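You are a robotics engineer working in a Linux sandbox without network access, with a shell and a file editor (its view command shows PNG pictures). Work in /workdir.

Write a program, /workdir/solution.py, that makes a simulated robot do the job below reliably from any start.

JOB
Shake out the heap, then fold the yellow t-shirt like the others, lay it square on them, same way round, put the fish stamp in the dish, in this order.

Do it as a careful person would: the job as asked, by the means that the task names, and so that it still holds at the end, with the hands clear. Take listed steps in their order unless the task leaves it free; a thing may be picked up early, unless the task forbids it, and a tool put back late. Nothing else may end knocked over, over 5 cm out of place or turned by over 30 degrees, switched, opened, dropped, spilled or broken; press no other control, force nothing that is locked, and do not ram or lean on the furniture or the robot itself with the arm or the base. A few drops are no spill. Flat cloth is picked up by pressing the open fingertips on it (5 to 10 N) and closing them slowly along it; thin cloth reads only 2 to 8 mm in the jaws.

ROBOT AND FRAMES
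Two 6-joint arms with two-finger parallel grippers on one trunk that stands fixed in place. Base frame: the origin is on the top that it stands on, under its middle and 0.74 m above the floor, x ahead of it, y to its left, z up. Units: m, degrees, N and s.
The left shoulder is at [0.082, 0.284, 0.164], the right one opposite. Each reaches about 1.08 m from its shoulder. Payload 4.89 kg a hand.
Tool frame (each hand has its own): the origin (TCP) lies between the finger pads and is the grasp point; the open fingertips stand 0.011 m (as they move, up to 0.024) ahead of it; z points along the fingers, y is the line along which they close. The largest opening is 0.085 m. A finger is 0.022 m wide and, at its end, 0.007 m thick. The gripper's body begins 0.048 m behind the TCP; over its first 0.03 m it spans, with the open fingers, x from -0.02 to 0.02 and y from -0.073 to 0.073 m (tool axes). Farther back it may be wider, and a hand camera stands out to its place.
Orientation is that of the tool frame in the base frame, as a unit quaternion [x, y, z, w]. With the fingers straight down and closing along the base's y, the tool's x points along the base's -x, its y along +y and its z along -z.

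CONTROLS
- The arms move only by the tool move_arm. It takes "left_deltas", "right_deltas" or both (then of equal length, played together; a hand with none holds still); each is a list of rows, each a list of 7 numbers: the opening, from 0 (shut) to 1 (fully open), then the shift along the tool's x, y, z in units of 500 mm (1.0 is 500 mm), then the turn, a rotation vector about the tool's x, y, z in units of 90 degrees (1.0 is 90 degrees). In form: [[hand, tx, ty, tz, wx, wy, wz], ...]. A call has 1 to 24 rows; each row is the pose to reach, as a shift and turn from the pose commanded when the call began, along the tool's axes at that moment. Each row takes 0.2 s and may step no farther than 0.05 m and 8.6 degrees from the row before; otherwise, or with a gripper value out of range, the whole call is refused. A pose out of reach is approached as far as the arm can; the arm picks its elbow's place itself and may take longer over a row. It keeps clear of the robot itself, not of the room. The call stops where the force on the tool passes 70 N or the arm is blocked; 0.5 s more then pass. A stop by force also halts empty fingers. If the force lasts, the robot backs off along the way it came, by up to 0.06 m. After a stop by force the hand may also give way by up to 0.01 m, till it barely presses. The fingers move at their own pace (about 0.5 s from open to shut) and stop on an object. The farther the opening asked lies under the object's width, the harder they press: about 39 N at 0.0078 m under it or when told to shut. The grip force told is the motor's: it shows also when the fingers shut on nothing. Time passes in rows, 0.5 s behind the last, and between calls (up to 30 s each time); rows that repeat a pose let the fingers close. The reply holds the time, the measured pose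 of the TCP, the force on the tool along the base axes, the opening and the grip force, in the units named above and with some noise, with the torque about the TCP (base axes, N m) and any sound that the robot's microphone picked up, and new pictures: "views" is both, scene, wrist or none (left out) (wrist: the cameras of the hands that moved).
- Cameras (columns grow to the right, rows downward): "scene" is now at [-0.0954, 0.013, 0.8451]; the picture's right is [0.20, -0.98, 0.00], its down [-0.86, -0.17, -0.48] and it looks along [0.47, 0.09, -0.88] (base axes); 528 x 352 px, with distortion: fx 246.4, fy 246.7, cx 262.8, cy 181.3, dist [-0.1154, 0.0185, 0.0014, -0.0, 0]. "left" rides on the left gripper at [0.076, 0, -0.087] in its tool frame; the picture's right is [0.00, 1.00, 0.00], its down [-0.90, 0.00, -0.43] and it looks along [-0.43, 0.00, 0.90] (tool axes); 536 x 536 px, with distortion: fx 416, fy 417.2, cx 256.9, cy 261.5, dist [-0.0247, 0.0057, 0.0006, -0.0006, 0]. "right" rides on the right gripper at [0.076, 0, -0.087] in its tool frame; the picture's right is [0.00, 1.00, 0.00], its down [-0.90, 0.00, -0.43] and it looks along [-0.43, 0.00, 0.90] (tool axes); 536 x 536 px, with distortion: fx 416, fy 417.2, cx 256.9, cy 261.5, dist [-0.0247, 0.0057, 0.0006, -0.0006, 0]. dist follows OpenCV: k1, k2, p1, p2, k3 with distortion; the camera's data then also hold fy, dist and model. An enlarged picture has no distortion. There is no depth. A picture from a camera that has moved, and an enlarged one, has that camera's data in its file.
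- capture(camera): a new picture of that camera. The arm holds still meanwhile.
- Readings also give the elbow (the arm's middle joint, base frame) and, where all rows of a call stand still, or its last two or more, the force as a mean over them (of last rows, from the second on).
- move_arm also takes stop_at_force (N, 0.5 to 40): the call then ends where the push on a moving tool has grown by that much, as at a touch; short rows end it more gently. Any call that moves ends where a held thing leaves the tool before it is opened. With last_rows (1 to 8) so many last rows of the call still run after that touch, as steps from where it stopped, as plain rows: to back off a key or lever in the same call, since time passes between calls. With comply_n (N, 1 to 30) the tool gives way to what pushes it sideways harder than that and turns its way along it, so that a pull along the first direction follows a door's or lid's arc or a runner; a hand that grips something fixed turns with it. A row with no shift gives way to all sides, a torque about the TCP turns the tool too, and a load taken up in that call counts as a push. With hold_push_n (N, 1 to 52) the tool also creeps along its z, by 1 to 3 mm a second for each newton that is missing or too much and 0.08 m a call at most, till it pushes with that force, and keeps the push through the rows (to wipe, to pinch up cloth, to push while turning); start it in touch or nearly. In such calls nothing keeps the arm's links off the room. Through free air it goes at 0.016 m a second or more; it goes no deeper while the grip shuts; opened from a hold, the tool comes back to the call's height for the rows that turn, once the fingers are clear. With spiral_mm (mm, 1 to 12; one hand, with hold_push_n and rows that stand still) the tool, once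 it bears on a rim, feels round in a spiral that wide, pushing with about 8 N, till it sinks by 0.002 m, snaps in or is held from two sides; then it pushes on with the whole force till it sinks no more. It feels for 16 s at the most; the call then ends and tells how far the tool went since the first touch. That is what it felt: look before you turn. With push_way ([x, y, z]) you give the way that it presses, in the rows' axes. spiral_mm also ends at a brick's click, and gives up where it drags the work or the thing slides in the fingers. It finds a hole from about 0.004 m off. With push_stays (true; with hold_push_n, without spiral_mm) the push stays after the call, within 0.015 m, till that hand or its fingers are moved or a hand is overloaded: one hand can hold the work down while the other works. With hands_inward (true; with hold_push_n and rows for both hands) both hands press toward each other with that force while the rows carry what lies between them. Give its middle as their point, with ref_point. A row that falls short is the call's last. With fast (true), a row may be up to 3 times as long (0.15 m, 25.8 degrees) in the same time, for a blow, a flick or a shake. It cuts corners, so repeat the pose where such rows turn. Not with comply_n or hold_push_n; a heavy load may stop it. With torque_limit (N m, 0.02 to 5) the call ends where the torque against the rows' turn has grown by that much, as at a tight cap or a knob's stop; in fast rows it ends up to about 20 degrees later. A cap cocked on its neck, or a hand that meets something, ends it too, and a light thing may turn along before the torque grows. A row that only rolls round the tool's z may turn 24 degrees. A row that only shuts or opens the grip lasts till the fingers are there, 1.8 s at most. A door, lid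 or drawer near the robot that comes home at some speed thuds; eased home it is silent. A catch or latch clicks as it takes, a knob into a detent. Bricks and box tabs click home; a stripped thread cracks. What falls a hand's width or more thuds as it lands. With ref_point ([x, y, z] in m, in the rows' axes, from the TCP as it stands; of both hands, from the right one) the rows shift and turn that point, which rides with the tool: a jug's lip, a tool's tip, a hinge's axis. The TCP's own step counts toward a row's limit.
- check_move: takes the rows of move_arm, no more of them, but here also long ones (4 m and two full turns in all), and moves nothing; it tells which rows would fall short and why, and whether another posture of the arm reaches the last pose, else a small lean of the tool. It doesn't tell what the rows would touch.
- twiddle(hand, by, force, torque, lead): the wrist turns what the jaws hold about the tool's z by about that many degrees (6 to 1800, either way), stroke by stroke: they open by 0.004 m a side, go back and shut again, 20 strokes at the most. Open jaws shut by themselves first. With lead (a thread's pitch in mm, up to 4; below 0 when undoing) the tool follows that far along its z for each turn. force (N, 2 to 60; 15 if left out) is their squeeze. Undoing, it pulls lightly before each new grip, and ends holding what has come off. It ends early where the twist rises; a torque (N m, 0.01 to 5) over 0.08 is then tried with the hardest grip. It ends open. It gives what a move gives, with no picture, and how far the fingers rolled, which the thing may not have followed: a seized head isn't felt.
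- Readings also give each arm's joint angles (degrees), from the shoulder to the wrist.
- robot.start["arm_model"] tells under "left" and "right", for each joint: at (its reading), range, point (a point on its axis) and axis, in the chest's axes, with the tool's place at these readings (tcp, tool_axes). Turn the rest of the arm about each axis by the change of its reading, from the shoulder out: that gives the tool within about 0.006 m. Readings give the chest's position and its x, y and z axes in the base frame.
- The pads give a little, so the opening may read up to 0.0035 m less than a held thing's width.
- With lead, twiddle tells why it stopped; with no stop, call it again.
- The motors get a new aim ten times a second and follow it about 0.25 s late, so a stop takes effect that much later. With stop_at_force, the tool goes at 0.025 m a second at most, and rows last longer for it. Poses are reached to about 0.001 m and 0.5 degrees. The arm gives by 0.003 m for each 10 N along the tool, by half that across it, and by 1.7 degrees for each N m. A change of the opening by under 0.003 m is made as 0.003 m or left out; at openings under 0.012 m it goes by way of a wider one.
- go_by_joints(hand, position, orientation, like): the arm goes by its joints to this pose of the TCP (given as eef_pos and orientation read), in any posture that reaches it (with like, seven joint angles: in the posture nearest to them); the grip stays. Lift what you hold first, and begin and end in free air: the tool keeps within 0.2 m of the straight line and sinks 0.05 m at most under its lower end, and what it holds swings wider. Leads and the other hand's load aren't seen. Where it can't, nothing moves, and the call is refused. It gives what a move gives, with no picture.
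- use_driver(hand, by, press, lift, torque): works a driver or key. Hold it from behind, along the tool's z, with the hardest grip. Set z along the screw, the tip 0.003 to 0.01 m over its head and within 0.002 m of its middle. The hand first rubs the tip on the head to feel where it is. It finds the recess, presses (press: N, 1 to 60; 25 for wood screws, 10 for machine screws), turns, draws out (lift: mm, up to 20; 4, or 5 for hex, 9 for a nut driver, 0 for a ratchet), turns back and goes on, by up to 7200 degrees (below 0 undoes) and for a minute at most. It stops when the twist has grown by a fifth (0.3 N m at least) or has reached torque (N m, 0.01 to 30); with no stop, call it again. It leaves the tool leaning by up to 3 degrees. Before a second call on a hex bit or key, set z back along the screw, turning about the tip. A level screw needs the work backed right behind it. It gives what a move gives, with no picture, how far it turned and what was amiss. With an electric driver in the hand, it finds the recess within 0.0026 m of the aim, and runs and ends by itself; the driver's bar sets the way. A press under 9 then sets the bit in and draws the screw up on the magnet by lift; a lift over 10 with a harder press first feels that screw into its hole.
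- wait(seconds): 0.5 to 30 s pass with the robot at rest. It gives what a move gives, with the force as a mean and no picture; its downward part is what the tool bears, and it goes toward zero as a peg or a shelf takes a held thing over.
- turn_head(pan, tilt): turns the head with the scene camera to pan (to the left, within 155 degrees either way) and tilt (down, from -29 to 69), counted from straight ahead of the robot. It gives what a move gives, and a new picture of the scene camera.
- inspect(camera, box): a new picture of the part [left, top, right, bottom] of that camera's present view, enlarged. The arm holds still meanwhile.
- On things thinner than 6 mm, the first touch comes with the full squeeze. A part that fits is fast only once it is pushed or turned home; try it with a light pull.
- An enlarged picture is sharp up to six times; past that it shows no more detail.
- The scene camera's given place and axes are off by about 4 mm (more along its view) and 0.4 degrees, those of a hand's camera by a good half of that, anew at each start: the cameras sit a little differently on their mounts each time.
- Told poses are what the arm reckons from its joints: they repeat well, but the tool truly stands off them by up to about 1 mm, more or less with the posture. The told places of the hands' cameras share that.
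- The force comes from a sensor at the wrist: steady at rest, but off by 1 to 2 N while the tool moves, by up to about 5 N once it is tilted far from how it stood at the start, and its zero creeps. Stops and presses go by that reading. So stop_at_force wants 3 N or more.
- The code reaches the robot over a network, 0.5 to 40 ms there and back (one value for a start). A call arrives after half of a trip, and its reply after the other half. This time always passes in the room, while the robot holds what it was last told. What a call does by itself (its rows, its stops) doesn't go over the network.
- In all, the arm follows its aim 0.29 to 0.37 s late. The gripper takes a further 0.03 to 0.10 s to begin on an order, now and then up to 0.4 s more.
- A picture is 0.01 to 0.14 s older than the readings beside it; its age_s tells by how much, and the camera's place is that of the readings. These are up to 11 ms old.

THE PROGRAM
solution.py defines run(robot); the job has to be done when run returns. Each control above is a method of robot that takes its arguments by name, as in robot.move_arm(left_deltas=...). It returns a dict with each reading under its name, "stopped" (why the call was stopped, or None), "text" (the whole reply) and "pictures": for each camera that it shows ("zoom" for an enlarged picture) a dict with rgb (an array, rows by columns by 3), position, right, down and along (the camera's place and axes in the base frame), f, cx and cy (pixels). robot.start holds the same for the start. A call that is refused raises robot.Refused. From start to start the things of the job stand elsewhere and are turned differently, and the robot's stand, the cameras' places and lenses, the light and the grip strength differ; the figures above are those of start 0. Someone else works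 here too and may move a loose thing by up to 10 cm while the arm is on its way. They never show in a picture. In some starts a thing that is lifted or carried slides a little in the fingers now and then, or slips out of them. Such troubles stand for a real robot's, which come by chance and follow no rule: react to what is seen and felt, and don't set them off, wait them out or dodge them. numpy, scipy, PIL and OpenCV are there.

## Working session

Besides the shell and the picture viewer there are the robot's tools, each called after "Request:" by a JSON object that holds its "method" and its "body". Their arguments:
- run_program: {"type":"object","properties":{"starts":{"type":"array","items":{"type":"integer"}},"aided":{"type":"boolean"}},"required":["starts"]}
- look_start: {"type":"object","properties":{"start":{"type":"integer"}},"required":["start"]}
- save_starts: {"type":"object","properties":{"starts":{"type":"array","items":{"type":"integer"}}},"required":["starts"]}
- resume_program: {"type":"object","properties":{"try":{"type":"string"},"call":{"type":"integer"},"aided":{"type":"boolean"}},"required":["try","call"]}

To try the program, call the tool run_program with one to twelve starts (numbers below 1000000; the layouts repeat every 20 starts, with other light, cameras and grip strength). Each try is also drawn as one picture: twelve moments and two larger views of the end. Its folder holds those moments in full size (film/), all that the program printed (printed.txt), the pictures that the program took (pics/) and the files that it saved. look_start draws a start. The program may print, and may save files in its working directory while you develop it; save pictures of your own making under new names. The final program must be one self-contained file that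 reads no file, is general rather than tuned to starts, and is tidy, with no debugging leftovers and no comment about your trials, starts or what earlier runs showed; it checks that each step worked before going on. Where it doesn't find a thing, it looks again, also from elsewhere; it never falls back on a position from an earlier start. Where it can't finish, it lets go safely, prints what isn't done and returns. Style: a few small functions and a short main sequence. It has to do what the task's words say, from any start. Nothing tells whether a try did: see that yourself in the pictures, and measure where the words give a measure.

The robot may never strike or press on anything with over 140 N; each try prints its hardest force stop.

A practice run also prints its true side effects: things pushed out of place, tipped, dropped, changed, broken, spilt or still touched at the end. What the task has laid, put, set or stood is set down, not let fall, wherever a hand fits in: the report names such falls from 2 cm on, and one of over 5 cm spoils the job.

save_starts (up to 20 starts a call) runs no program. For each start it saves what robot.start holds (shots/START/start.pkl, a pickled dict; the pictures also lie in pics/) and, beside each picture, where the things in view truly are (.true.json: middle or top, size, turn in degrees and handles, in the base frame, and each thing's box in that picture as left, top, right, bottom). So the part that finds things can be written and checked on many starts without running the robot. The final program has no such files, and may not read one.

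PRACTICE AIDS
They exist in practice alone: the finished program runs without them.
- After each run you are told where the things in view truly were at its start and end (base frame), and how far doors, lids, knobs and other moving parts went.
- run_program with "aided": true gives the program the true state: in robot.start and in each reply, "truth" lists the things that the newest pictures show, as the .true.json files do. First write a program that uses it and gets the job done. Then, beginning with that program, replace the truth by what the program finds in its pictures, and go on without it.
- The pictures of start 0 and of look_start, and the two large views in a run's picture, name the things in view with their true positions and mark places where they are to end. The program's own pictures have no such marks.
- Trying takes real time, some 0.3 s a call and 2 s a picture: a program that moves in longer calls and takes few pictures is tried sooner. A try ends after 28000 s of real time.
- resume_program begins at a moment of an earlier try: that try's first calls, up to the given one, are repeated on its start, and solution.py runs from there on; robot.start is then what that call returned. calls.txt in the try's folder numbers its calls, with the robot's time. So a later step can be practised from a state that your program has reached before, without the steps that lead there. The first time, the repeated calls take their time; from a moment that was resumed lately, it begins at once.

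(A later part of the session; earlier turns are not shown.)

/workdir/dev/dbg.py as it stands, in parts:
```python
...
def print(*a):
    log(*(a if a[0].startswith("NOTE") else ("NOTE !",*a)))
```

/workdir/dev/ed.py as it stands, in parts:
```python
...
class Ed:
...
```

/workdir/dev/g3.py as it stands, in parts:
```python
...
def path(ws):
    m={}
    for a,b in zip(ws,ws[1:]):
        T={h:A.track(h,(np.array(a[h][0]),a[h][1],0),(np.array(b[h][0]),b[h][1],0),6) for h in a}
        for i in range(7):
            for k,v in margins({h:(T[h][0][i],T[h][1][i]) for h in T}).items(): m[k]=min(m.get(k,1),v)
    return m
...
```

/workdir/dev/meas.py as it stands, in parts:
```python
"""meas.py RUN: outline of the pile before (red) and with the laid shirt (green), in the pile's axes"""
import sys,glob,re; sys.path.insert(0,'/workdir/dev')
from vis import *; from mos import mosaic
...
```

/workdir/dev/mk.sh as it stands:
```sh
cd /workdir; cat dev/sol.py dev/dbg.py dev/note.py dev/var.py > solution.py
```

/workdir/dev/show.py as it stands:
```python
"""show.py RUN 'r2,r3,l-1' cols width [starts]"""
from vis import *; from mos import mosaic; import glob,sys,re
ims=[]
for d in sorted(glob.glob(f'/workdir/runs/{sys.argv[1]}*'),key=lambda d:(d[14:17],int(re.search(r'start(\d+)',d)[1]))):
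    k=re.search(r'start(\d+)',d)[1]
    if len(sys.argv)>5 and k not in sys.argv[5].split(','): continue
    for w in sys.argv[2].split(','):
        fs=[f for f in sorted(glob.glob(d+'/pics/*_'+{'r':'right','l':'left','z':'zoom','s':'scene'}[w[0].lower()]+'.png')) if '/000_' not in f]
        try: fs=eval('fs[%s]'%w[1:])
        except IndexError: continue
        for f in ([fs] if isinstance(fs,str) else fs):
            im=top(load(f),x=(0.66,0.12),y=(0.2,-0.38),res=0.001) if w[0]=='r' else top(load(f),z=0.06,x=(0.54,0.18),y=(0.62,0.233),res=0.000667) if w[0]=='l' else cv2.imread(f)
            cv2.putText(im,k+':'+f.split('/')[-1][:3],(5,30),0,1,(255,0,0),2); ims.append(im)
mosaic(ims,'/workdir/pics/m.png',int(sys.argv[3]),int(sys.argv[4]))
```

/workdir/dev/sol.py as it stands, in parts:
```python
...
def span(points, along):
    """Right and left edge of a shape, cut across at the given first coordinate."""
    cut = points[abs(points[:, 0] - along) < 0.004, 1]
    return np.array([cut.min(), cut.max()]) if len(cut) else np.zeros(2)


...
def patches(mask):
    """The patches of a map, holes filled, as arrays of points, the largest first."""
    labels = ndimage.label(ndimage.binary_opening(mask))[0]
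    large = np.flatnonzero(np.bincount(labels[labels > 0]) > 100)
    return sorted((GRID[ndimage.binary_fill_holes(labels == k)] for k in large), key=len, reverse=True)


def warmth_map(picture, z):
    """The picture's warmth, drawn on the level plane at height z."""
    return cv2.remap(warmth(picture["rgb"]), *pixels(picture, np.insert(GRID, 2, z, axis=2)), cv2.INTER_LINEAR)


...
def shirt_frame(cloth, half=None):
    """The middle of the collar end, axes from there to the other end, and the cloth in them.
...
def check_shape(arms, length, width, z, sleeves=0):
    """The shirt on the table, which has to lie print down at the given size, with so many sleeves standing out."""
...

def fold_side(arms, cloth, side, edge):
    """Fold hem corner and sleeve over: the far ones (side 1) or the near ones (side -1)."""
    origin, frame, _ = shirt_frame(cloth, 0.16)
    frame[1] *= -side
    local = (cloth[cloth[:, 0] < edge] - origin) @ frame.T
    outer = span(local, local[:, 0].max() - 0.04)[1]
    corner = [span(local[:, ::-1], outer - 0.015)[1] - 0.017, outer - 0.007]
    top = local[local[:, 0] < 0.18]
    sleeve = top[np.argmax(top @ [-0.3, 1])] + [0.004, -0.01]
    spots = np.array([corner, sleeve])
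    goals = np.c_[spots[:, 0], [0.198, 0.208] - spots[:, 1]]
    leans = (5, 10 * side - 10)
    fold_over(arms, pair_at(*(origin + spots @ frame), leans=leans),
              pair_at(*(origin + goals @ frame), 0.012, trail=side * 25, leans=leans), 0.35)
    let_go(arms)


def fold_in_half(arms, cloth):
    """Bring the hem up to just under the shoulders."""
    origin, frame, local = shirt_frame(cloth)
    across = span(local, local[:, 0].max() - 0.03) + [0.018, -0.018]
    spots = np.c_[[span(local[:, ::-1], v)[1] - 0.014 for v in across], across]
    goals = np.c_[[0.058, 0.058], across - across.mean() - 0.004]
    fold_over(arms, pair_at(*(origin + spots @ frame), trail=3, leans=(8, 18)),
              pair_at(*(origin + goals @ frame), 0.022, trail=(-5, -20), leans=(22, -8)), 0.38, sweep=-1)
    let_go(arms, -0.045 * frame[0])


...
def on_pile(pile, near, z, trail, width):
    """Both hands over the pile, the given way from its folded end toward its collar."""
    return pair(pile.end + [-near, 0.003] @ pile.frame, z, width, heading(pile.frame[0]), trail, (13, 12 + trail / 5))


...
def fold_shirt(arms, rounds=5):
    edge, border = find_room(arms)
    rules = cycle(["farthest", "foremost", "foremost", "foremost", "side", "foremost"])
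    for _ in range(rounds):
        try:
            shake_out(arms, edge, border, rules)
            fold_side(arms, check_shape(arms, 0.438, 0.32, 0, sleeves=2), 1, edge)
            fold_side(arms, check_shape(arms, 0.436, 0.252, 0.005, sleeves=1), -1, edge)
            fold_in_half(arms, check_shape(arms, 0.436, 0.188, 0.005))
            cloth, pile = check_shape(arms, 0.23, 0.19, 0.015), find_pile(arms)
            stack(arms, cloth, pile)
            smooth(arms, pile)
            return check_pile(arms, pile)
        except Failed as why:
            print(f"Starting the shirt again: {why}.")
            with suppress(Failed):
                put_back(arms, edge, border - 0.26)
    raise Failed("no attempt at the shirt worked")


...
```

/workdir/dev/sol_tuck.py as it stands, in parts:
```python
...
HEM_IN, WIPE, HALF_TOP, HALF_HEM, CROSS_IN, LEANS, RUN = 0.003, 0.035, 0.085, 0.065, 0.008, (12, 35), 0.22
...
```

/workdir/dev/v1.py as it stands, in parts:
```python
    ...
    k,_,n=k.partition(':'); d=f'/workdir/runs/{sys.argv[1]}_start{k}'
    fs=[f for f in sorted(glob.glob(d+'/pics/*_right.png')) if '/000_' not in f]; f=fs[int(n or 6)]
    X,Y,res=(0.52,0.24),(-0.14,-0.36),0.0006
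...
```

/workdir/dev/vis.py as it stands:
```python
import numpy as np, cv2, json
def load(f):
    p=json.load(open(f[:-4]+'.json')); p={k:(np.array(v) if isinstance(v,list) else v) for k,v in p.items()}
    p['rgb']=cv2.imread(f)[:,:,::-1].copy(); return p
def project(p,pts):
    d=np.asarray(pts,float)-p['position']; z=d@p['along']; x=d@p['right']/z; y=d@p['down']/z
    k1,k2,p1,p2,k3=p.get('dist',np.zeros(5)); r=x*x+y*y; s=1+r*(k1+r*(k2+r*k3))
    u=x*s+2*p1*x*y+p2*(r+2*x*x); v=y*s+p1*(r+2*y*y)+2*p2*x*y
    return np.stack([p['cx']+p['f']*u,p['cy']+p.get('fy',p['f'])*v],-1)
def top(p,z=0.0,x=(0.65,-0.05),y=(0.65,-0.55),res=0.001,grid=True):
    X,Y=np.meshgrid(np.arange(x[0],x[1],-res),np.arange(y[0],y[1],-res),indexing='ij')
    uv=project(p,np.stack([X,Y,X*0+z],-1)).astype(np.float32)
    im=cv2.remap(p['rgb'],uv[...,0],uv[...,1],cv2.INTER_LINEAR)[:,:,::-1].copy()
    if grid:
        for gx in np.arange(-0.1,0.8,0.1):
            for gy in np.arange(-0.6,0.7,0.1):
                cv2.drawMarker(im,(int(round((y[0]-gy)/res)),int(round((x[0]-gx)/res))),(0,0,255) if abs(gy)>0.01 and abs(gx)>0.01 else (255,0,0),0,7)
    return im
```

```bash
cd /workdir; cat > dev/prof.py <<'E'
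"""prof.py RUN..: edges of the shirt after each fold, from the middle line of the flat shirt"""
import sys,glob,re; sys.path.insert(0,'/workdir/dev')
from vis import *
import sol as S
np.set_printoptions(linewidth=200,suppress=True)
def cloth(f,z): return S.patches(S.warmth_map(load(f),z)>0.42)[0]
A=[]
for r in sys.argv[1:]:
  for d in sorted(glob.glob(f'/workdir/runs/{r}*'),key=lambda d:int(re.search(r'start(\d+)',d)[1])):
    k=re.search(r'start(\d+)',d)[1]
    fs=sorted(glob.glob(d+'/pics/*_right.png'))[-4:]
    cs=[cloth(f,z) for f,z in zip(fs,(0,0.005,0.005,0.015))]
    o,F,l=S.shirt_frame(cs[0],0.16)
    L=[(c-o)@F.T for c in cs]
    flat=-S.span(L[0],0.25)
    one=np.array([-S.span(L[1],a) for a in (0.05,0.13,0.22,0.31,0.4)])
    two=np.array([-S.span(L[2],a) for a in (0.05,0.13,0.22,0.31,0.4)])
    half=np.array([-S.span(L[3],a) for a in (0.05,0.12,0.2)])
    col=[-((np.mean([c[np.argmax(c@[s,-1])] for s in (-0.25,0.25)],0)-o)@F[1]) for c in cs[1:]]
    row=np.r_[flat,one[:,0],one[2:,1],two[:,0],two[:,1],half[:,0],half[:,1],col,np.ptp(L[3][:,1])]*1000; A.append(row)
    show=lambda row:' | '.join(' '.join('%4.0f'%v for v in p) for p in np.split(row,[2,7,10,15,20,23,26,29]))
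    print(k.ljust(5),show(row))
print('      flat | 1: far | 1: near | 2: far | 2: near | half far | half near | collar | width')
print('mean ',show(np.mean(A,0))); print('sd   ',show(np.std(A,0)))
E
python3 dev/prof.py 030 032; python3 dev/show.py 032 'r-4:' 4 420 1000,1003,1006,1009
```

```text
112    158 -162 |  102  103  102  101   98 | -158 -155 -152 |  106  105  102   99   92 |  -92  -91  -90  -91  -92 |  104  105   98 |  -88  -92  -96 |    5    5    7 |  203
113    158 -162 |   99   99  102  102  100 | -152 -152 -150 |   93   93   96   96   92 |  -99  -95  -92  -90  -90 |   93   93   92 |  -97  -99  -98 |    6   -1    0 |  192
114    158 -163 |   96   95   97   99   98 | -159 -155 -154 |  100  101   97   95   90 |  -86  -89  -89  -91  -92 |   98   99   97 |  -84  -93  -95 |    5    9   10 |  197
115    157 -163 |   95   97   99  100  100 | -158 -154 -150 |   97  101  101   96   90 |  -95  -89  -90  -88  -90 |   95   99   98 |  -91  -92  -94 |    3    5    5 |  193
116    154 -164 |   96   99  102  101  100 | -158 -157 -154 |  102  105  102   97   90 |  -88  -87  -90  -93  -92 |  102  101   96 |  -86  -93 -102 |    6   10   14 |  205
117    152 -164 |  100  107  110  107  104 | -154 -153 -150 |  102  109  110  103   96 |  -78  -81  -86  -89  -88 |  108  107  108 |  -76  -80  -86 |   11   11   14 |  196
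118    160 -160 |  101  108  107  107  104 | -153 -153 -152 |  107  110  107  101   94 |  -77  -78  -85  -91  -94 |  107  106  103 |  -77  -82  -87 |   12   16   17 |  198
119    157 -165 |   95   99  101  102  100 | -158 -154 -150 |   95   97   99   96   92 |  -91  -89  -90  -90  -88 |   95   97   98 |  -89  -92  -94 |    5    5    7 |  194
120    163 -161 |  108  113  111  110  100 | -153 -152 -154 |  108  113  109  106   94 |  -90  -87  -87  -86  -86 |  106  111  109 |  -88  -87  -89 |    4    4    6 |  202
121    156 -162 |   99  101  104  106  104 | -156 -154 -152 |   99  101  100   98   94 |  -87  -85  -86  -88  -88 |   97   99   98 |  -85  -87  -88 |    5    6    5 |  190
122    152 -165 |  102  105  107  105   98 | -161 -159 -156 |  108  109  107   99   90 |  -92  -93  -97  -99 -100 |  108  109  109 |  -88  -91  -97 |    6   10   12 |  208
123    154 -162 |   98  101  100   99  100 | -152 -153 -148 |   96   99   98   95   94 | -102  -95  -92  -89  -88 |   94   97   94 | -100  -97  -94 |    6   -0   -4 |  198
1000   153 -164 |   93   94   94   95   93 | -157 -155 -154 |   99  100   98   95   91 |  -91  -90  -92  -95  -96 |   95   98   97 |  -89  -91  -95 |   10   15   15 |  197
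1001   157 -163 |   95   95   96   98   96 | -161 -158 -154 |  101   99   96   94   90 |  -93  -95  -95  -96  -96 |   99   98   92 |  -91  -93 -100 |    1    9   10 |  201
1002   158 -160 |   94   95   98   99   98 | -154 -153 -152 |   96   97   96   95   92 |  -88  -89  -88  -93  -92 |   96   97   96 |  -86  -89  -92 |    9   12   14 |  192
1003   155 -165 |   97  104  105  103  100 | -159 -157 -156 |  105  108  105   97   90 |  -77  -82  -91  -95  -96 |  101  108  105 |  -79  -86  -91 |    9   18   17 |  203
1004   156 -165 |   97   98  100  100   97 | -158 -154 -152 |  101  102   98   95   89 |  -96  -94  -94  -98  -96 |   97   98   95 |  -94  -98 -103 |    4    6    6 |  203
1005   159 -161 |  107  105  104  101   98 | -154 -151 -150 |  105  105  104   97   92 |  -95  -91  -90  -91  -88 |  105  107  106 |  -91  -91  -90 |    4    1    3 |  201
1006   152 -166 |  102  105  108  107  102 | -160 -163 -160 |  108  111  108  103   94 |  -82  -85  -92 -101 -102 |  106  109  104 |  -84  -94  -98 |    8   14   15 |  208
1007   145 -165 |   88   91   95   98   98 | -159 -154 -150 |   78   83   87   90   88 |  -92  -89  -89  -88  -90 |   80   81   83 |  -90  -89  -93 |    5   -7   -4 |  181
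1008   161 -163 |  105  107  107  102   98 | -156 -152 -150 |  107  109  105   96   88 |  -87  -87  -88  -90  -90 |  105  107  104 |  -85  -88  -92 |    8    9   10 |  202
1009   147 -167 |  106  104  106  104  100 | -162 -158 -158 |  110  106  104  100   92 |  -92  -88  -94  -96  -96 |  110  104  106 |  -88  -88  -94 |    9    4    4 |  205
1010   157 -163 |   97   97   97   96   96 | -158 -156 -152 |   95   95   93   90   88 |  -95  -91  -92  -94  -94 |   93   95   92 |  -93  -92  -96 |    5    4    4 |  194
1011   161 -162 |  101  102  101  103  102 | -155 -154 -152 |  101  102  101   99   96 |  -78  -76  -77  -80  -80 |   99  103   98 |  -76  -80  -80 |    9    7    9 |  186
      flat | 1: far | 1: near | 2: far | 2: near | half far | half near | collar | width
mean   156 -163 |   99  101  102  102   99 | -157 -155 -153 |  101  103  101   97   92 |  -89  -88  -90  -92  -92 |  100  101   99 |  -87  -90  -94 |    7    7    8 |  198
sd       4    2 |    5    5    5    4    3 |    3    3    3 |    7    7    5    4    2 |    7    5    4    5    5 |    7    7    6 |    6    5    5 |    3    6    6 |    7
```

View /workdir/pics/m.png

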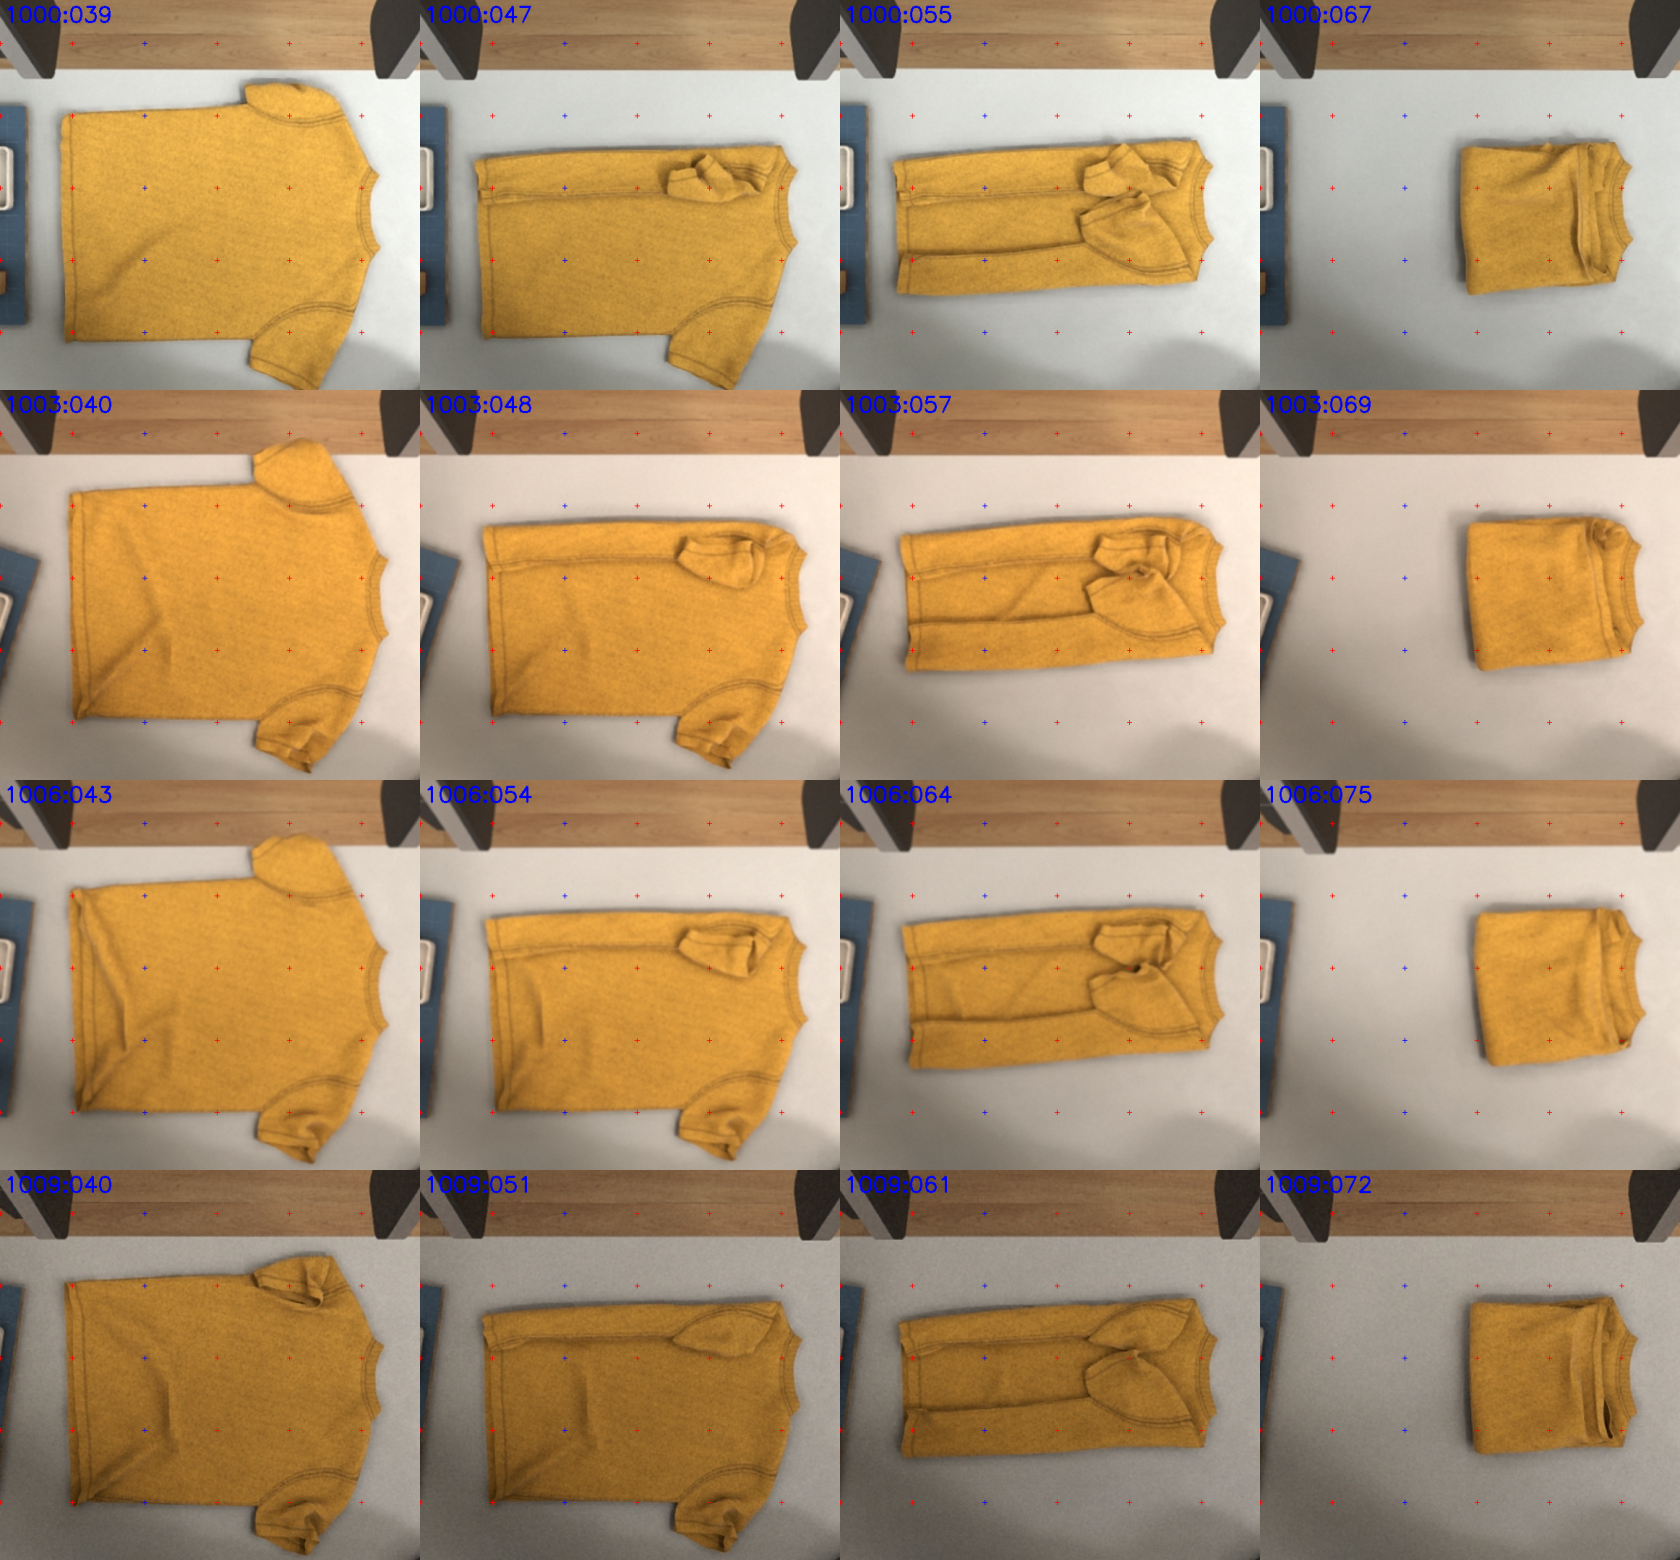

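```bash
cd /workdir/dev; cp sol.py sol_032.py; cat ed.py; python3 - <<'E'
from ed import *
rep=Ed()
rep('''def fold_side(arms, cloth, side, edge):
    """Fold hem corner and sleeve over: the far ones (side 1) or the near ones (side -1)."""''','''def fold_side(arms, cloth, side, width, edge):
    """Fold the far (side 1) or near (side -1) hem corner and sleeve over, so that the given width is left."""''')
rep('''    spots = np.array([corner, sleeve])
    goals = np.c_[spots[:, 0], [0.198, 0.208] - spots[:, 1]]''','''    spots, crease = np.array([corner, sleeve]), span(local, 0.24)[0] + width
    goals = np.c_[spots[:, 0], 2 * crease - spots[:, 1] + [0.01, 0.02]]''')
rep("sleeves=2), 1, edge)","sleeves=2), 1, 0.254, edge)")
rep("sleeves=1), -1, edge)","sleeves=1), -1, 0.183, edge)")
rep("check_shape(arms, 0.436, 0.188, 0.005)","check_shape(arms, 0.436, 0.183, 0.005)")
rep("check_shape(arms, 0.23, 0.19, 0.015)","check_shape(arms, 0.23, 0.187, 0.015)")
rep("[-near, 0.003]","[-near, 0.002]")
E
diff sol.py sol_032.py
cp var.py var_forced.py
python3 - <<'E'
import re
old=open('/workdir/dev/sol_032.py').read()
f=old[old.index('def fold_side'):old.index('def fold_in_half')].replace('def fold_side(arms, cloth, side, edge)','def old_side(arms, cloth, side, width, edge)')
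open('/workdir/dev/var.py','w').write(f+'''
_fs=fold_shirt
def vary(v):
    return {"put_stamp":lambda a:0,**({"fold_side":old_side,"fold_shirt":lambda a:_fs(a,1)} if v==7 else {})}
''')
E
sh mk.sh; cat dr.sh; python3 -c "import ast;ast.parse(open('/workdir/solution.py').read())"
```

```text
import sys
class Ed:
    def __init__(s,f='/workdir/dev/sol.py'): s.f=f; s.s=open(f).read()
    def __call__(s,a,b):
        assert a in s.s,a
        s.s=s.s.replace(a,b); open(s.f,'w').write(s.s)
    def cut(s,a,b,new):
        i=s.s.index(a); j=s.s.index(b,i) if b else len(s.s); s.s=s.s[:i]+new+s.s[j:]; open(s.f,'w').write(s.s)
404,405c404,405
< def fold_side(arms, cloth, side, width, edge):
<     """Fold the far (side 1) or near (side -1) hem corner and sleeve over, so that the given width is left."""
---
> def fold_side(arms, cloth, side, edge):
>     """Fold hem corner and sleeve over: the far ones (side 1) or the near ones (side -1)."""
413,414c413,414
<     spots, crease = np.array([corner, sleeve]), span(local, 0.24)[0] + width
<     goals = np.c_[spots[:, 0], 2 * crease - spots[:, 1] + [0.01, 0.02]]
---
>     spots = np.array([corner, sleeve])
>     goals = np.c_[spots[:, 0], [0.198, 0.208] - spots[:, 1]]
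446c446
<     return pair(pile.end + [-near, 0.002] @ pile.frame, z, width, heading(pile.frame[0]), trail, (13, 12 + trail / 5))
---
>     return pair(pile.end + [-near, 0.003] @ pile.frame, z, width, heading(pile.frame[0]), trail, (13, 12 + trail / 5))
531,534c531,534
<             fold_side(arms, check_shape(arms, 0.438, 0.32, 0, sleeves=2), 1, 0.254, edge)
<             fold_side(arms, check_shape(arms, 0.436, 0.252, 0.005, sleeves=1), -1, 0.183, edge)
<             fold_in_half(arms, check_shape(arms, 0.436, 0.183, 0.005))
<             cloth, pile = check_shape(arms, 0.23, 0.187, 0.015), find_pile(arms)
---
>             fold_side(arms, check_shape(arms, 0.438, 0.32, 0, sleeves=2), 1, edge)
>             fold_side(arms, check_shape(arms, 0.436, 0.252, 0.005, sleeves=1), -1, edge)
>             fold_in_half(arms, check_shape(arms, 0.436, 0.188, 0.005))
>             cloth, pile = check_shape(arms, 0.23, 0.19, 0.015), find_pile(arms)
cd /workdir; for a in "8 0" "3 0" "3 1" "2 1"; do echo -n "== $a: "; python3 dev/d7.py $a | awk 'NF>4' | cut -d' ' -f1,2,5- | tr '\n' ';'; echo; done
```

Request:
{"method": "run_program", "body": {"starts": [1007,1000,1003,1006,1009,1010,1011,116,118,120,122,117], "aided": true}}

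```text
start 1007: the program ran to its end; ended at 199 s after 73 calls; force stops 0; side effects: none; picture: runs/033_start1007/film.png
truly, at the start (base frame, m): yellow t-shirt middle [0.427, -0.114, 0.032], its own corners (two of the hem, then the upper outer ends) [[0.506, -0.11, 0.001], [0.434, -0.119, 0.001], [0.378, -0.016, 0.001], [0.482, -0.191, 0.001]], the middle of its top edge [0.343, -0.092, 0.005], 20% lying open; fish stamp middle [0.266, 0.211, 0.023], turned 95.0 degrees; dish top [0.405, 0.223, 0.013], turned 95.0 degrees; dish middle [0.405, 0.223, 0.017], turned 95.0 degrees; shirt board middle [0.344, 0.354, 0.005], turned 95.0 degrees
truly, at the end (base frame, m): yellow t-shirt middle [0.362, 0.418, 0.063], its own corners (two of the hem, then the upper outer ends) [[0.285, 0.388, 0.052], [0.261, 0.463, 0.057], [0.351, 0.426, 0.069], [0.332, 0.422, 0.063]], the middle of its top edge [0.248, 0.407, 0.052], 29% lying open; fish stamp middle [0.266, 0.211, 0.023], turned 95.0 degrees; dish top [0.405, 0.223, 0.013], turned 95.0 degrees; folded yellow t-shirt middle [0.343, 0.424, 0.04], turned 96.0 degrees; folded yellow t-shirt middle [0.331, 0.415, 0.019], turned 94.0 degrees; shirt board middle [0.344, 0.354, 0.005], turned 95.0 degrees; dish middle [0.405, 0.223, 0.017], turned 95.0 degrees

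start 1000: the program ran to its end; ended at 192 s after 74 calls; force stops 0; side effects: none; picture: runs/033_start1000/film.png
truly, at the start (base frame, m): yellow t-shirt middle [0.433, -0.096, 0.032], its own corners (two of the hem, then the upper outer ends) [[0.354, -0.1, 0.001], [0.426, -0.091, 0.001], [0.482, -0.194, 0.001], [0.378, -0.019, 0.001]], the middle of its top edge [0.517, -0.118, 0.005], 21% lying open; fish stamp middle [0.276, 0.21, 0.023], turned 90.0 degrees; dish top [0.416, 0.21, 0.013], turned 90.0 degrees; folded yellow t-shirt middle [0.371, 0.415, 0.04], turned 91.0 degrees; folded yellow t-shirt middle [0.361, 0.411, 0.019], turned 89.0 degrees; dish middle [0.416, 0.21, 0.017], turned 90.0 degrees; shirt board middle [0.366, 0.345, 0.005], turned 90.0 degrees
truly, at the end (base frame, m): yellow t-shirt middle [0.385, 0.417, 0.063], its own corners (two of the hem, then the upper outer ends) [[0.293, 0.372, 0.065], [0.301, 0.436, 0.059], [0.376, 0.452, 0.065], [0.377, 0.391, 0.064]], the middle of its top edge [0.278, 0.436, 0.052], 27% lying open; fish stamp middle [0.276, 0.21, 0.023], turned 90.0 degrees; dish top [0.416, 0.21, 0.013], turned 90.0 degrees; folded yellow t-shirt middle [0.371, 0.415, 0.04], turned 91.0 degrees; folded yellow t-shirt middle [0.361, 0.411, 0.019], turned 89.0 degrees; shirt board middle [0.366, 0.345, 0.005], turned 90.0 degrees; dish middle [0.416, 0.21, 0.017], turned 90.0 degrees

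start 1003: the program ran to its end; ended at 577 s after 212 calls; force stops 1, the hardest at 70 N; side effects: none; picture: runs/033_start1003/film.png
truly, at the start (base frame, m): yellow t-shirt middle [0.427, -0.114, 0.032], its own corners (two of the hem, then the upper outer ends) [[0.506, -0.11, 0.001], [0.434, -0.119, 0.001], [0.378, -0.016, 0.001], [0.482, -0.191, 0.001]], the middle of its top edge [0.343, -0.092, 0.005], 20% lying open; fish stamp middle [0.211, 0.265, 0.023], turned 72.0 degrees; dish top [0.344, 0.221, 0.013], turned 72.0 degrees; dish middle [0.344, 0.221, 0.017], turned 72.0 degrees; folded yellow t-shirt middle [0.365, 0.43, 0.04], turned 73.0 degrees; shirt board middle [0.339, 0.365, 0.005], turned 72.0 degrees
truly, at the end (base frame, m): yellow t-shirt middle [0.381, 0.421, 0.062], its own corners (two of the hem, then the upper outer ends) [[0.299, 0.424, 0.059], [0.311, 0.47, 0.061], [0.364, 0.479, 0.066], [0.352, 0.418, 0.073]], the middle of its top edge [0.27, 0.461, 0.052], 29% lying open; fish stamp middle [0.21, 0.265, 0.023], turned 72.0 degrees; dish top [0.342, 0.221, 0.013], turned 71.0 degrees; folded yellow t-shirt middle [0.364, 0.429, 0.04], turned 73.0 degrees; folded yellow t-shirt middle [0.355, 0.428, 0.019], turned 70.0 degrees; shirt board middle [0.338, 0.365, 0.005], turned 71.0 degrees; dish middle [0.342, 0.221, 0.017], turned 71.0 degrees

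start 1006: the program ran to its end; ended at 204 s after 77 calls; force stops 0; side effects: none; picture: runs/033_start1006/film.png
truly, at the start (base frame, m): yellow t-shirt middle [0.427, -0.114, 0.032], its own corners (two of the hem, then the upper outer ends) [[0.506, -0.11, 0.001], [0.434, -0.119, 0.001], [0.378, -0.016, 0.001], [0.482, -0.191, 0.001]], the middle of its top edge [0.343, -0.092, 0.005], 20% lying open; fish stamp middle [0.261, 0.236, 0.023], turned 83.0 degrees; dish top [0.4, 0.219, 0.013], turned 83.0 degrees; dish middle [0.4, 0.219, 0.017], turned 83.0 degrees; shirt board middle [0.367, 0.359, 0.005], turned 83.0 degrees; folded yellow t-shirt middle [0.381, 0.427, 0.04], turned 84.0 degrees; folded yellow t-shirt middle [0.371, 0.43, 0.019], turned 81.0 degrees
truly, at the end (base frame, m): yellow t-shirt middle [0.395, 0.432, 0.062], its own corners (two of the hem, then the upper outer ends) [[0.301, 0.421, 0.058], [0.297, 0.461, 0.061], [0.362, 0.475, 0.062], [0.394, 0.453, 0.055]], the middle of its top edge [0.287, 0.442, 0.053], 28% lying open; fish stamp middle [0.261, 0.236, 0.023], turned 83.0 degrees; dish top [0.4, 0.219, 0.013], turned 83.0 degrees; folded yellow t-shirt middle [0.38, 0.427, 0.04], turned 84.0 degrees; folded yellow t-shirt middle [0.371, 0.43, 0.019], turned 81.0 degrees; shirt board middle [0.367, 0.359, 0.005], turned 83.0 degrees; dish middle [0.4, 0.219, 0.017], turned 83.0 degrees

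start 1009: the program ran to its end; ended at 204 s after 78 calls; force stops 0; side effects: none; picture: runs/033_start1009/film.png
truly, at the start (base frame, m): yellow t-shirt middle [0.427, -0.114, 0.032], its own corners (two of the hem, then the upper outer ends) [[0.506, -0.11, 0.001], [0.434, -0.119, 0.001], [0.378, -0.016, 0.001], [0.482, -0.191, 0.001]], the middle of its top edge [0.343, -0.092, 0.005], 20% lying open; fish stamp middle [0.265, 0.252, 0.023], turned 82.0 degrees; dish top [0.404, 0.232, 0.013], turned 82.0 degrees; dish middle [0.404, 0.232, 0.017], turned 82.0 degrees
truly, at the end (base frame, m): yellow t-shirt middle [0.4, 0.436, 0.063], its own corners (two of the hem, then the upper outer ends) [[0.314, 0.442, 0.064], [0.309, 0.467, 0.062], [0.378, 0.458, 0.069], [0.36, 0.431, 0.075]], the middle of its top edge [0.299, 0.458, 0.053], 26% lying open; fish stamp middle [0.265, 0.252, 0.023], turned 82.0 degrees; dish top [0.404, 0.232, 0.013], turned 82.0 degrees; folded yellow t-shirt middle [0.388, 0.441, 0.04], turned 83.0 degrees; folded yellow t-shirt middle [0.378, 0.445, 0.019], turned 81.0 degrees; shirt board middle [0.373, 0.373, 0.005], turned 82.0 degrees; dish middle [0.404, 0.232, 0.017], turned 82.0 degrees

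start 1010: the program ran to its end; ended at 204 s after 76 calls; force stops 0; side effects: none; picture: runs/033_start1010/film.png
truly, at the start (base frame, m): yellow t-shirt middle [0.433, -0.096, 0.032], its own corners (two of the hem, then the upper outer ends) [[0.354, -0.1, 0.001], [0.426, -0.091, 0.001], [0.482, -0.194, 0.001], [0.378, -0.019, 0.001]], the middle of its top edge [0.517, -0.118, 0.005], 21% lying open; fish stamp middle [0.267, 0.206, 0.023], turned 91.0 degrees; dish top [0.407, 0.209, 0.013], turned 91.0 degrees; dish middle [0.407, 0.209, 0.017], turned 91.0 degrees; folded yellow t-shirt middle [0.358, 0.413, 0.04], turned 93.0 degrees; shirt board middle [0.354, 0.343, 0.005], turned 91.0 degrees; folded yellow t-shirt middle [0.347, 0.408, 0.019], turned 90.0 degrees
truly, at the end (base frame, m): yellow t-shirt middle [0.369, 0.421, 0.063], its own corners (two of the hem, then the upper outer ends) [[0.275, 0.385, 0.064], [0.278, 0.437, 0.061], [0.331, 0.466, 0.064], [0.373, 0.395, 0.056]], the middle of its top edge [0.267, 0.422, 0.057], 26% lying open; fish stamp middle [0.267, 0.206, 0.023], turned 91.0 degrees; dish top [0.407, 0.209, 0.013], turned 91.0 degrees; folded yellow t-shirt middle [0.358, 0.413, 0.04], turned 93.0 degrees; folded yellow t-shirt middle [0.347, 0.408, 0.019], turned 90.0 degrees; shirt board middle [0.354, 0.343, 0.005], turned 91.0 degrees; dish middle [0.407, 0.209, 0.017], turned 91.0 degrees

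start 1011: the program ran to its end; ended at 200 s after 77 calls; force stops 0; side effects: none; picture: runs/033_start1011/film.png
truly, at the start (base frame, m): yellow t-shirt middle [0.433, -0.096, 0.032], its own corners (two of the hem, then the upper outer ends) [[0.354, -0.1, 0.001], [0.426, -0.091, 0.001], [0.482, -0.194, 0.001], [0.378, -0.019, 0.001]], the middle of its top edge [0.517, -0.118, 0.005], 21% lying open; fish stamp middle [0.265, 0.202, 0.023], turned 93.0 degrees; dish top [0.405, 0.209, 0.013], turned 93.0 degrees; folded yellow t-shirt middle [0.35, 0.411, 0.04], turned 94.0 degrees; folded yellow t-shirt middle [0.338, 0.405, 0.019], turned 92.0 degrees; dish middle [0.405, 0.209, 0.017], turned 93.0 degrees; shirt board middle [0.348, 0.342, 0.005], turned 93.0 degrees
truly, at the end (base frame, m): yellow t-shirt middle [0.362, 0.409, 0.064], its own corners (two of the hem, then the upper outer ends) [[0.274, 0.396, 0.059], [0.266, 0.44, 0.064], [0.371, 0.417, 0.075], [0.358, 0.373, 0.063]], the middle of its top edge [0.253, 0.394, 0.059], 26% lying open; fish stamp middle [0.265, 0.202, 0.023], turned 93.0 degrees; dish top [0.405, 0.209, 0.013], turned 93.0 degrees; folded yellow t-shirt middle [0.35, 0.411, 0.04], turned 94.0 degrees; folded yellow t-shirt middle [0.338, 0.405, 0.019], turned 92.0 degrees; shirt board middle [0.348, 0.342, 0.005], turned 93.0 degrees; dish middle [0.405, 0.209, 0.017], turned 93.0 degrees

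start 116: the program ran to its end; ended at 204 s after 78 calls; force stops 0; side effects: none; picture: runs/033_start116/film.png
truly, at the start (base frame, m): yellow t-shirt middle [0.427, -0.114, 0.032], its own corners (two of the hem, then the upper outer ends) [[0.506, -0.11, 0.001], [0.434, -0.119, 0.001], [0.378, -0.016, 0.001], [0.482, -0.191, 0.001]], the middle of its top edge [0.343, -0.092, 0.005], 20% lying open; fish stamp middle [0.26, 0.244, 0.023], turned 86.0 degrees; dish top [0.4, 0.234, 0.013], turned 86.0 degrees; dish middle [0.4, 0.234, 0.017], turned 86.0 degrees
truly, at the end (base frame, m): yellow t-shirt middle [0.391, 0.434, 0.064], its own corners (two of the hem, then the upper outer ends) [[0.323, 0.421, 0.054], [0.335, 0.474, 0.059], [0.369, 0.479, 0.065], [0.369, 0.456, 0.06]], the middle of its top edge [0.27, 0.447, 0.052], 28% lying open; fish stamp middle [0.26, 0.244, 0.023], turned 86.0 degrees; dish top [0.4, 0.234, 0.013], turned 86.0 degrees; folded yellow t-shirt middle [0.37, 0.442, 0.04], turned 87.0 degrees; folded yellow t-shirt middle [0.36, 0.441, 0.019], turned 85.0 degrees; shirt board middle [0.36, 0.373, 0.005], turned 86.0 degrees; dish middle [0.4, 0.234, 0.017], turned 86.0 degrees

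start 118: the program ran to its end; ended at 180 s after 67 calls; force stops 0; side effects: none; picture: runs/033_start118/film.png
truly, at the start (base frame, m): yellow t-shirt middle [0.427, -0.114, 0.032], its own corners (two of the hem, then the upper outer ends) [[0.506, -0.11, 0.001], [0.434, -0.119, 0.001], [0.378, -0.016, 0.001], [0.482, -0.191, 0.001]], the middle of its top edge [0.343, -0.092, 0.005], 20% lying open; fish stamp middle [0.211, 0.255, 0.023], turned 76.0 degrees; dish top [0.347, 0.221, 0.013], turned 76.0 degrees; dish middle [0.347, 0.221, 0.017], turned 76.0 degrees; shirt board middle [0.331, 0.364, 0.005], turned 76.0 degrees; folded yellow t-shirt middle [0.353, 0.43, 0.04], turned 77.0 degrees
truly, at the end (base frame, m): yellow t-shirt middle [0.379, 0.425, 0.062], its own corners (two of the hem, then the upper outer ends) [[0.283, 0.431, 0.061], [0.295, 0.48, 0.061], [0.362, 0.484, 0.066], [0.376, 0.477, 0.063]], the middle of its top edge [0.271, 0.463, 0.055], 28% lying open; fish stamp middle [0.211, 0.255, 0.023], turned 76.0 degrees; dish top [0.347, 0.221, 0.013], turned 76.0 degrees; folded yellow t-shirt middle [0.353, 0.43, 0.04], turned 77.0 degrees; folded yellow t-shirt middle [0.344, 0.431, 0.019], turned 74.0 degrees; shirt board middle [0.331, 0.364, 0.005], turned 76.0 degrees; dish middle [0.347, 0.221, 0.017], turned 76.0 degrees

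start 120: the program ran to its end; ended at 193 s after 72 calls; force stops 0; side effects: none; picture: runs/033_start120/film.png
truly, at the start (base frame, m): yellow t-shirt middle [0.433, -0.096, 0.032], its own corners (two of the hem, then the upper outer ends) [[0.354, -0.1, 0.001], [0.426, -0.091, 0.001], [0.482, -0.194, 0.001], [0.378, -0.019, 0.001]], the middle of its top edge [0.517, -0.118, 0.005], 21% lying open; fish stamp middle [0.276, 0.21, 0.023], turned 90.0 degrees; dish top [0.416, 0.21, 0.013], turned 90.0 degrees; dish middle [0.416, 0.21, 0.017], turned 90.0 degrees; folded yellow t-shirt middle [0.371, 0.415, 0.04], turned 91.0 degrees; shirt board middle [0.366, 0.345, 0.005], turned 90.0 degrees; folded yellow t-shirt middle [0.361, 0.411, 0.019], turned 89.0 degrees
truly, at the end (base frame, m): yellow t-shirt middle [0.382, 0.417, 0.063], its own corners (two of the hem, then the upper outer ends) [[0.287, 0.401, 0.06], [0.291, 0.448, 0.063], [0.392, 0.414, 0.077], [0.388, 0.422, 0.066]], the middle of its top edge [0.276, 0.411, 0.058], 27% lying open; fish stamp middle [0.276, 0.21, 0.023], turned 90.0 degrees; dish top [0.416, 0.21, 0.013], turned 90.0 degrees; folded yellow t-shirt middle [0.371, 0.415, 0.04], turned 91.0 degrees; folded yellow t-shirt middle [0.361, 0.411, 0.019], turned 89.0 degrees; shirt board middle [0.366, 0.345, 0.005], turned 90.0 degrees; dish middle [0.416, 0.21, 0.017], turned 90.0 degrees

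start 122: the program ran to its end; ended at 196 s after 73 calls; force stops 0; side effects: none; picture: runs/033_start122/film.png
truly, at the start (base frame, m): yellow t-shirt middle [0.427, -0.114, 0.032], its own corners (two of the hem, then the upper outer ends) [[0.506, -0.11, 0.001], [0.434, -0.119, 0.001], [0.378, -0.016, 0.001], [0.482, -0.191, 0.001]], the middle of its top edge [0.343, -0.092, 0.005], 20% lying open; fish stamp middle [0.265, 0.221, 0.023], turned 96.0 degrees; dish top [0.404, 0.235, 0.013], turned 96.0 degrees; dish middle [0.404, 0.235, 0.017], turned 96.0 degrees
truly, at the end (base frame, m): yellow t-shirt middle [0.36, 0.433, 0.062], its own corners (two of the hem, then the upper outer ends) [[0.271, 0.412, 0.064], [0.269, 0.445, 0.061], [0.351, 0.43, 0.077], [0.364, 0.455, 0.058]], the middle of its top edge [0.248, 0.432, 0.053], 27% lying open; fish stamp middle [0.265, 0.221, 0.023], turned 96.0 degrees; dish top [0.404, 0.235, 0.013], turned 96.0 degrees; folded yellow t-shirt middle [0.338, 0.434, 0.04], turned 97.0 degrees; folded yellow t-shirt middle [0.327, 0.425, 0.019], turned 94.0 degrees; shirt board middle [0.341, 0.364, 0.005], turned 96.0 degrees; dish middle [0.404, 0.235, 0.017], turned 96.0 degrees

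start 117: the program ran to its end; ended at 191 s after 73 calls; force stops 0; side effects: none; picture: runs/033_start117/film.png
truly, at the start (base frame, m): yellow t-shirt middle [0.427, -0.114, 0.032], its own corners (two of the hem, then the upper outer ends) [[0.506, -0.11, 0.001], [0.434, -0.119, 0.001], [0.378, -0.016, 0.001], [0.482, -0.191, 0.001]], the middle of its top edge [0.343, -0.092, 0.005], 20% lying open; fish stamp middle [0.237, 0.259, 0.023], turned 79.0 degrees; dish top [0.375, 0.232, 0.013], turned 79.0 degrees; dish middle [0.375, 0.232, 0.017], turned 79.0 degrees; shirt board middle [0.351, 0.374, 0.005], turned 79.0 degrees; folded yellow t-shirt middle [0.37, 0.442, 0.04], turned 80.0 degrees; folded yellow t-shirt middle [0.36, 0.444, 0.019], turned 78.0 degrees
truly, at the end (base frame, m): yellow t-shirt middle [0.388, 0.441, 0.063], its own corners (two of the hem, then the upper outer ends) [[0.306, 0.434, 0.058], [0.301, 0.484, 0.062], [0.352, 0.494, 0.06], [0.363, 0.483, 0.06]], the middle of its top edge [0.29, 0.471, 0.052], 26% lying open; fish stamp middle [0.237, 0.259, 0.023], turned 79.0 degrees; dish top [0.375, 0.232, 0.013], turned 79.0 degrees; folded yellow t-shirt middle [0.37, 0.442, 0.04], turned 80.0 degrees; folded yellow t-shirt middle [0.36, 0.444, 0.019], turned 78.0 degrees; shirt board middle [0.351, 0.374, 0.005], turned 79.0 degrees; dish middle [0.375, 0.232, 0.017], turned 79.0 degrees
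```

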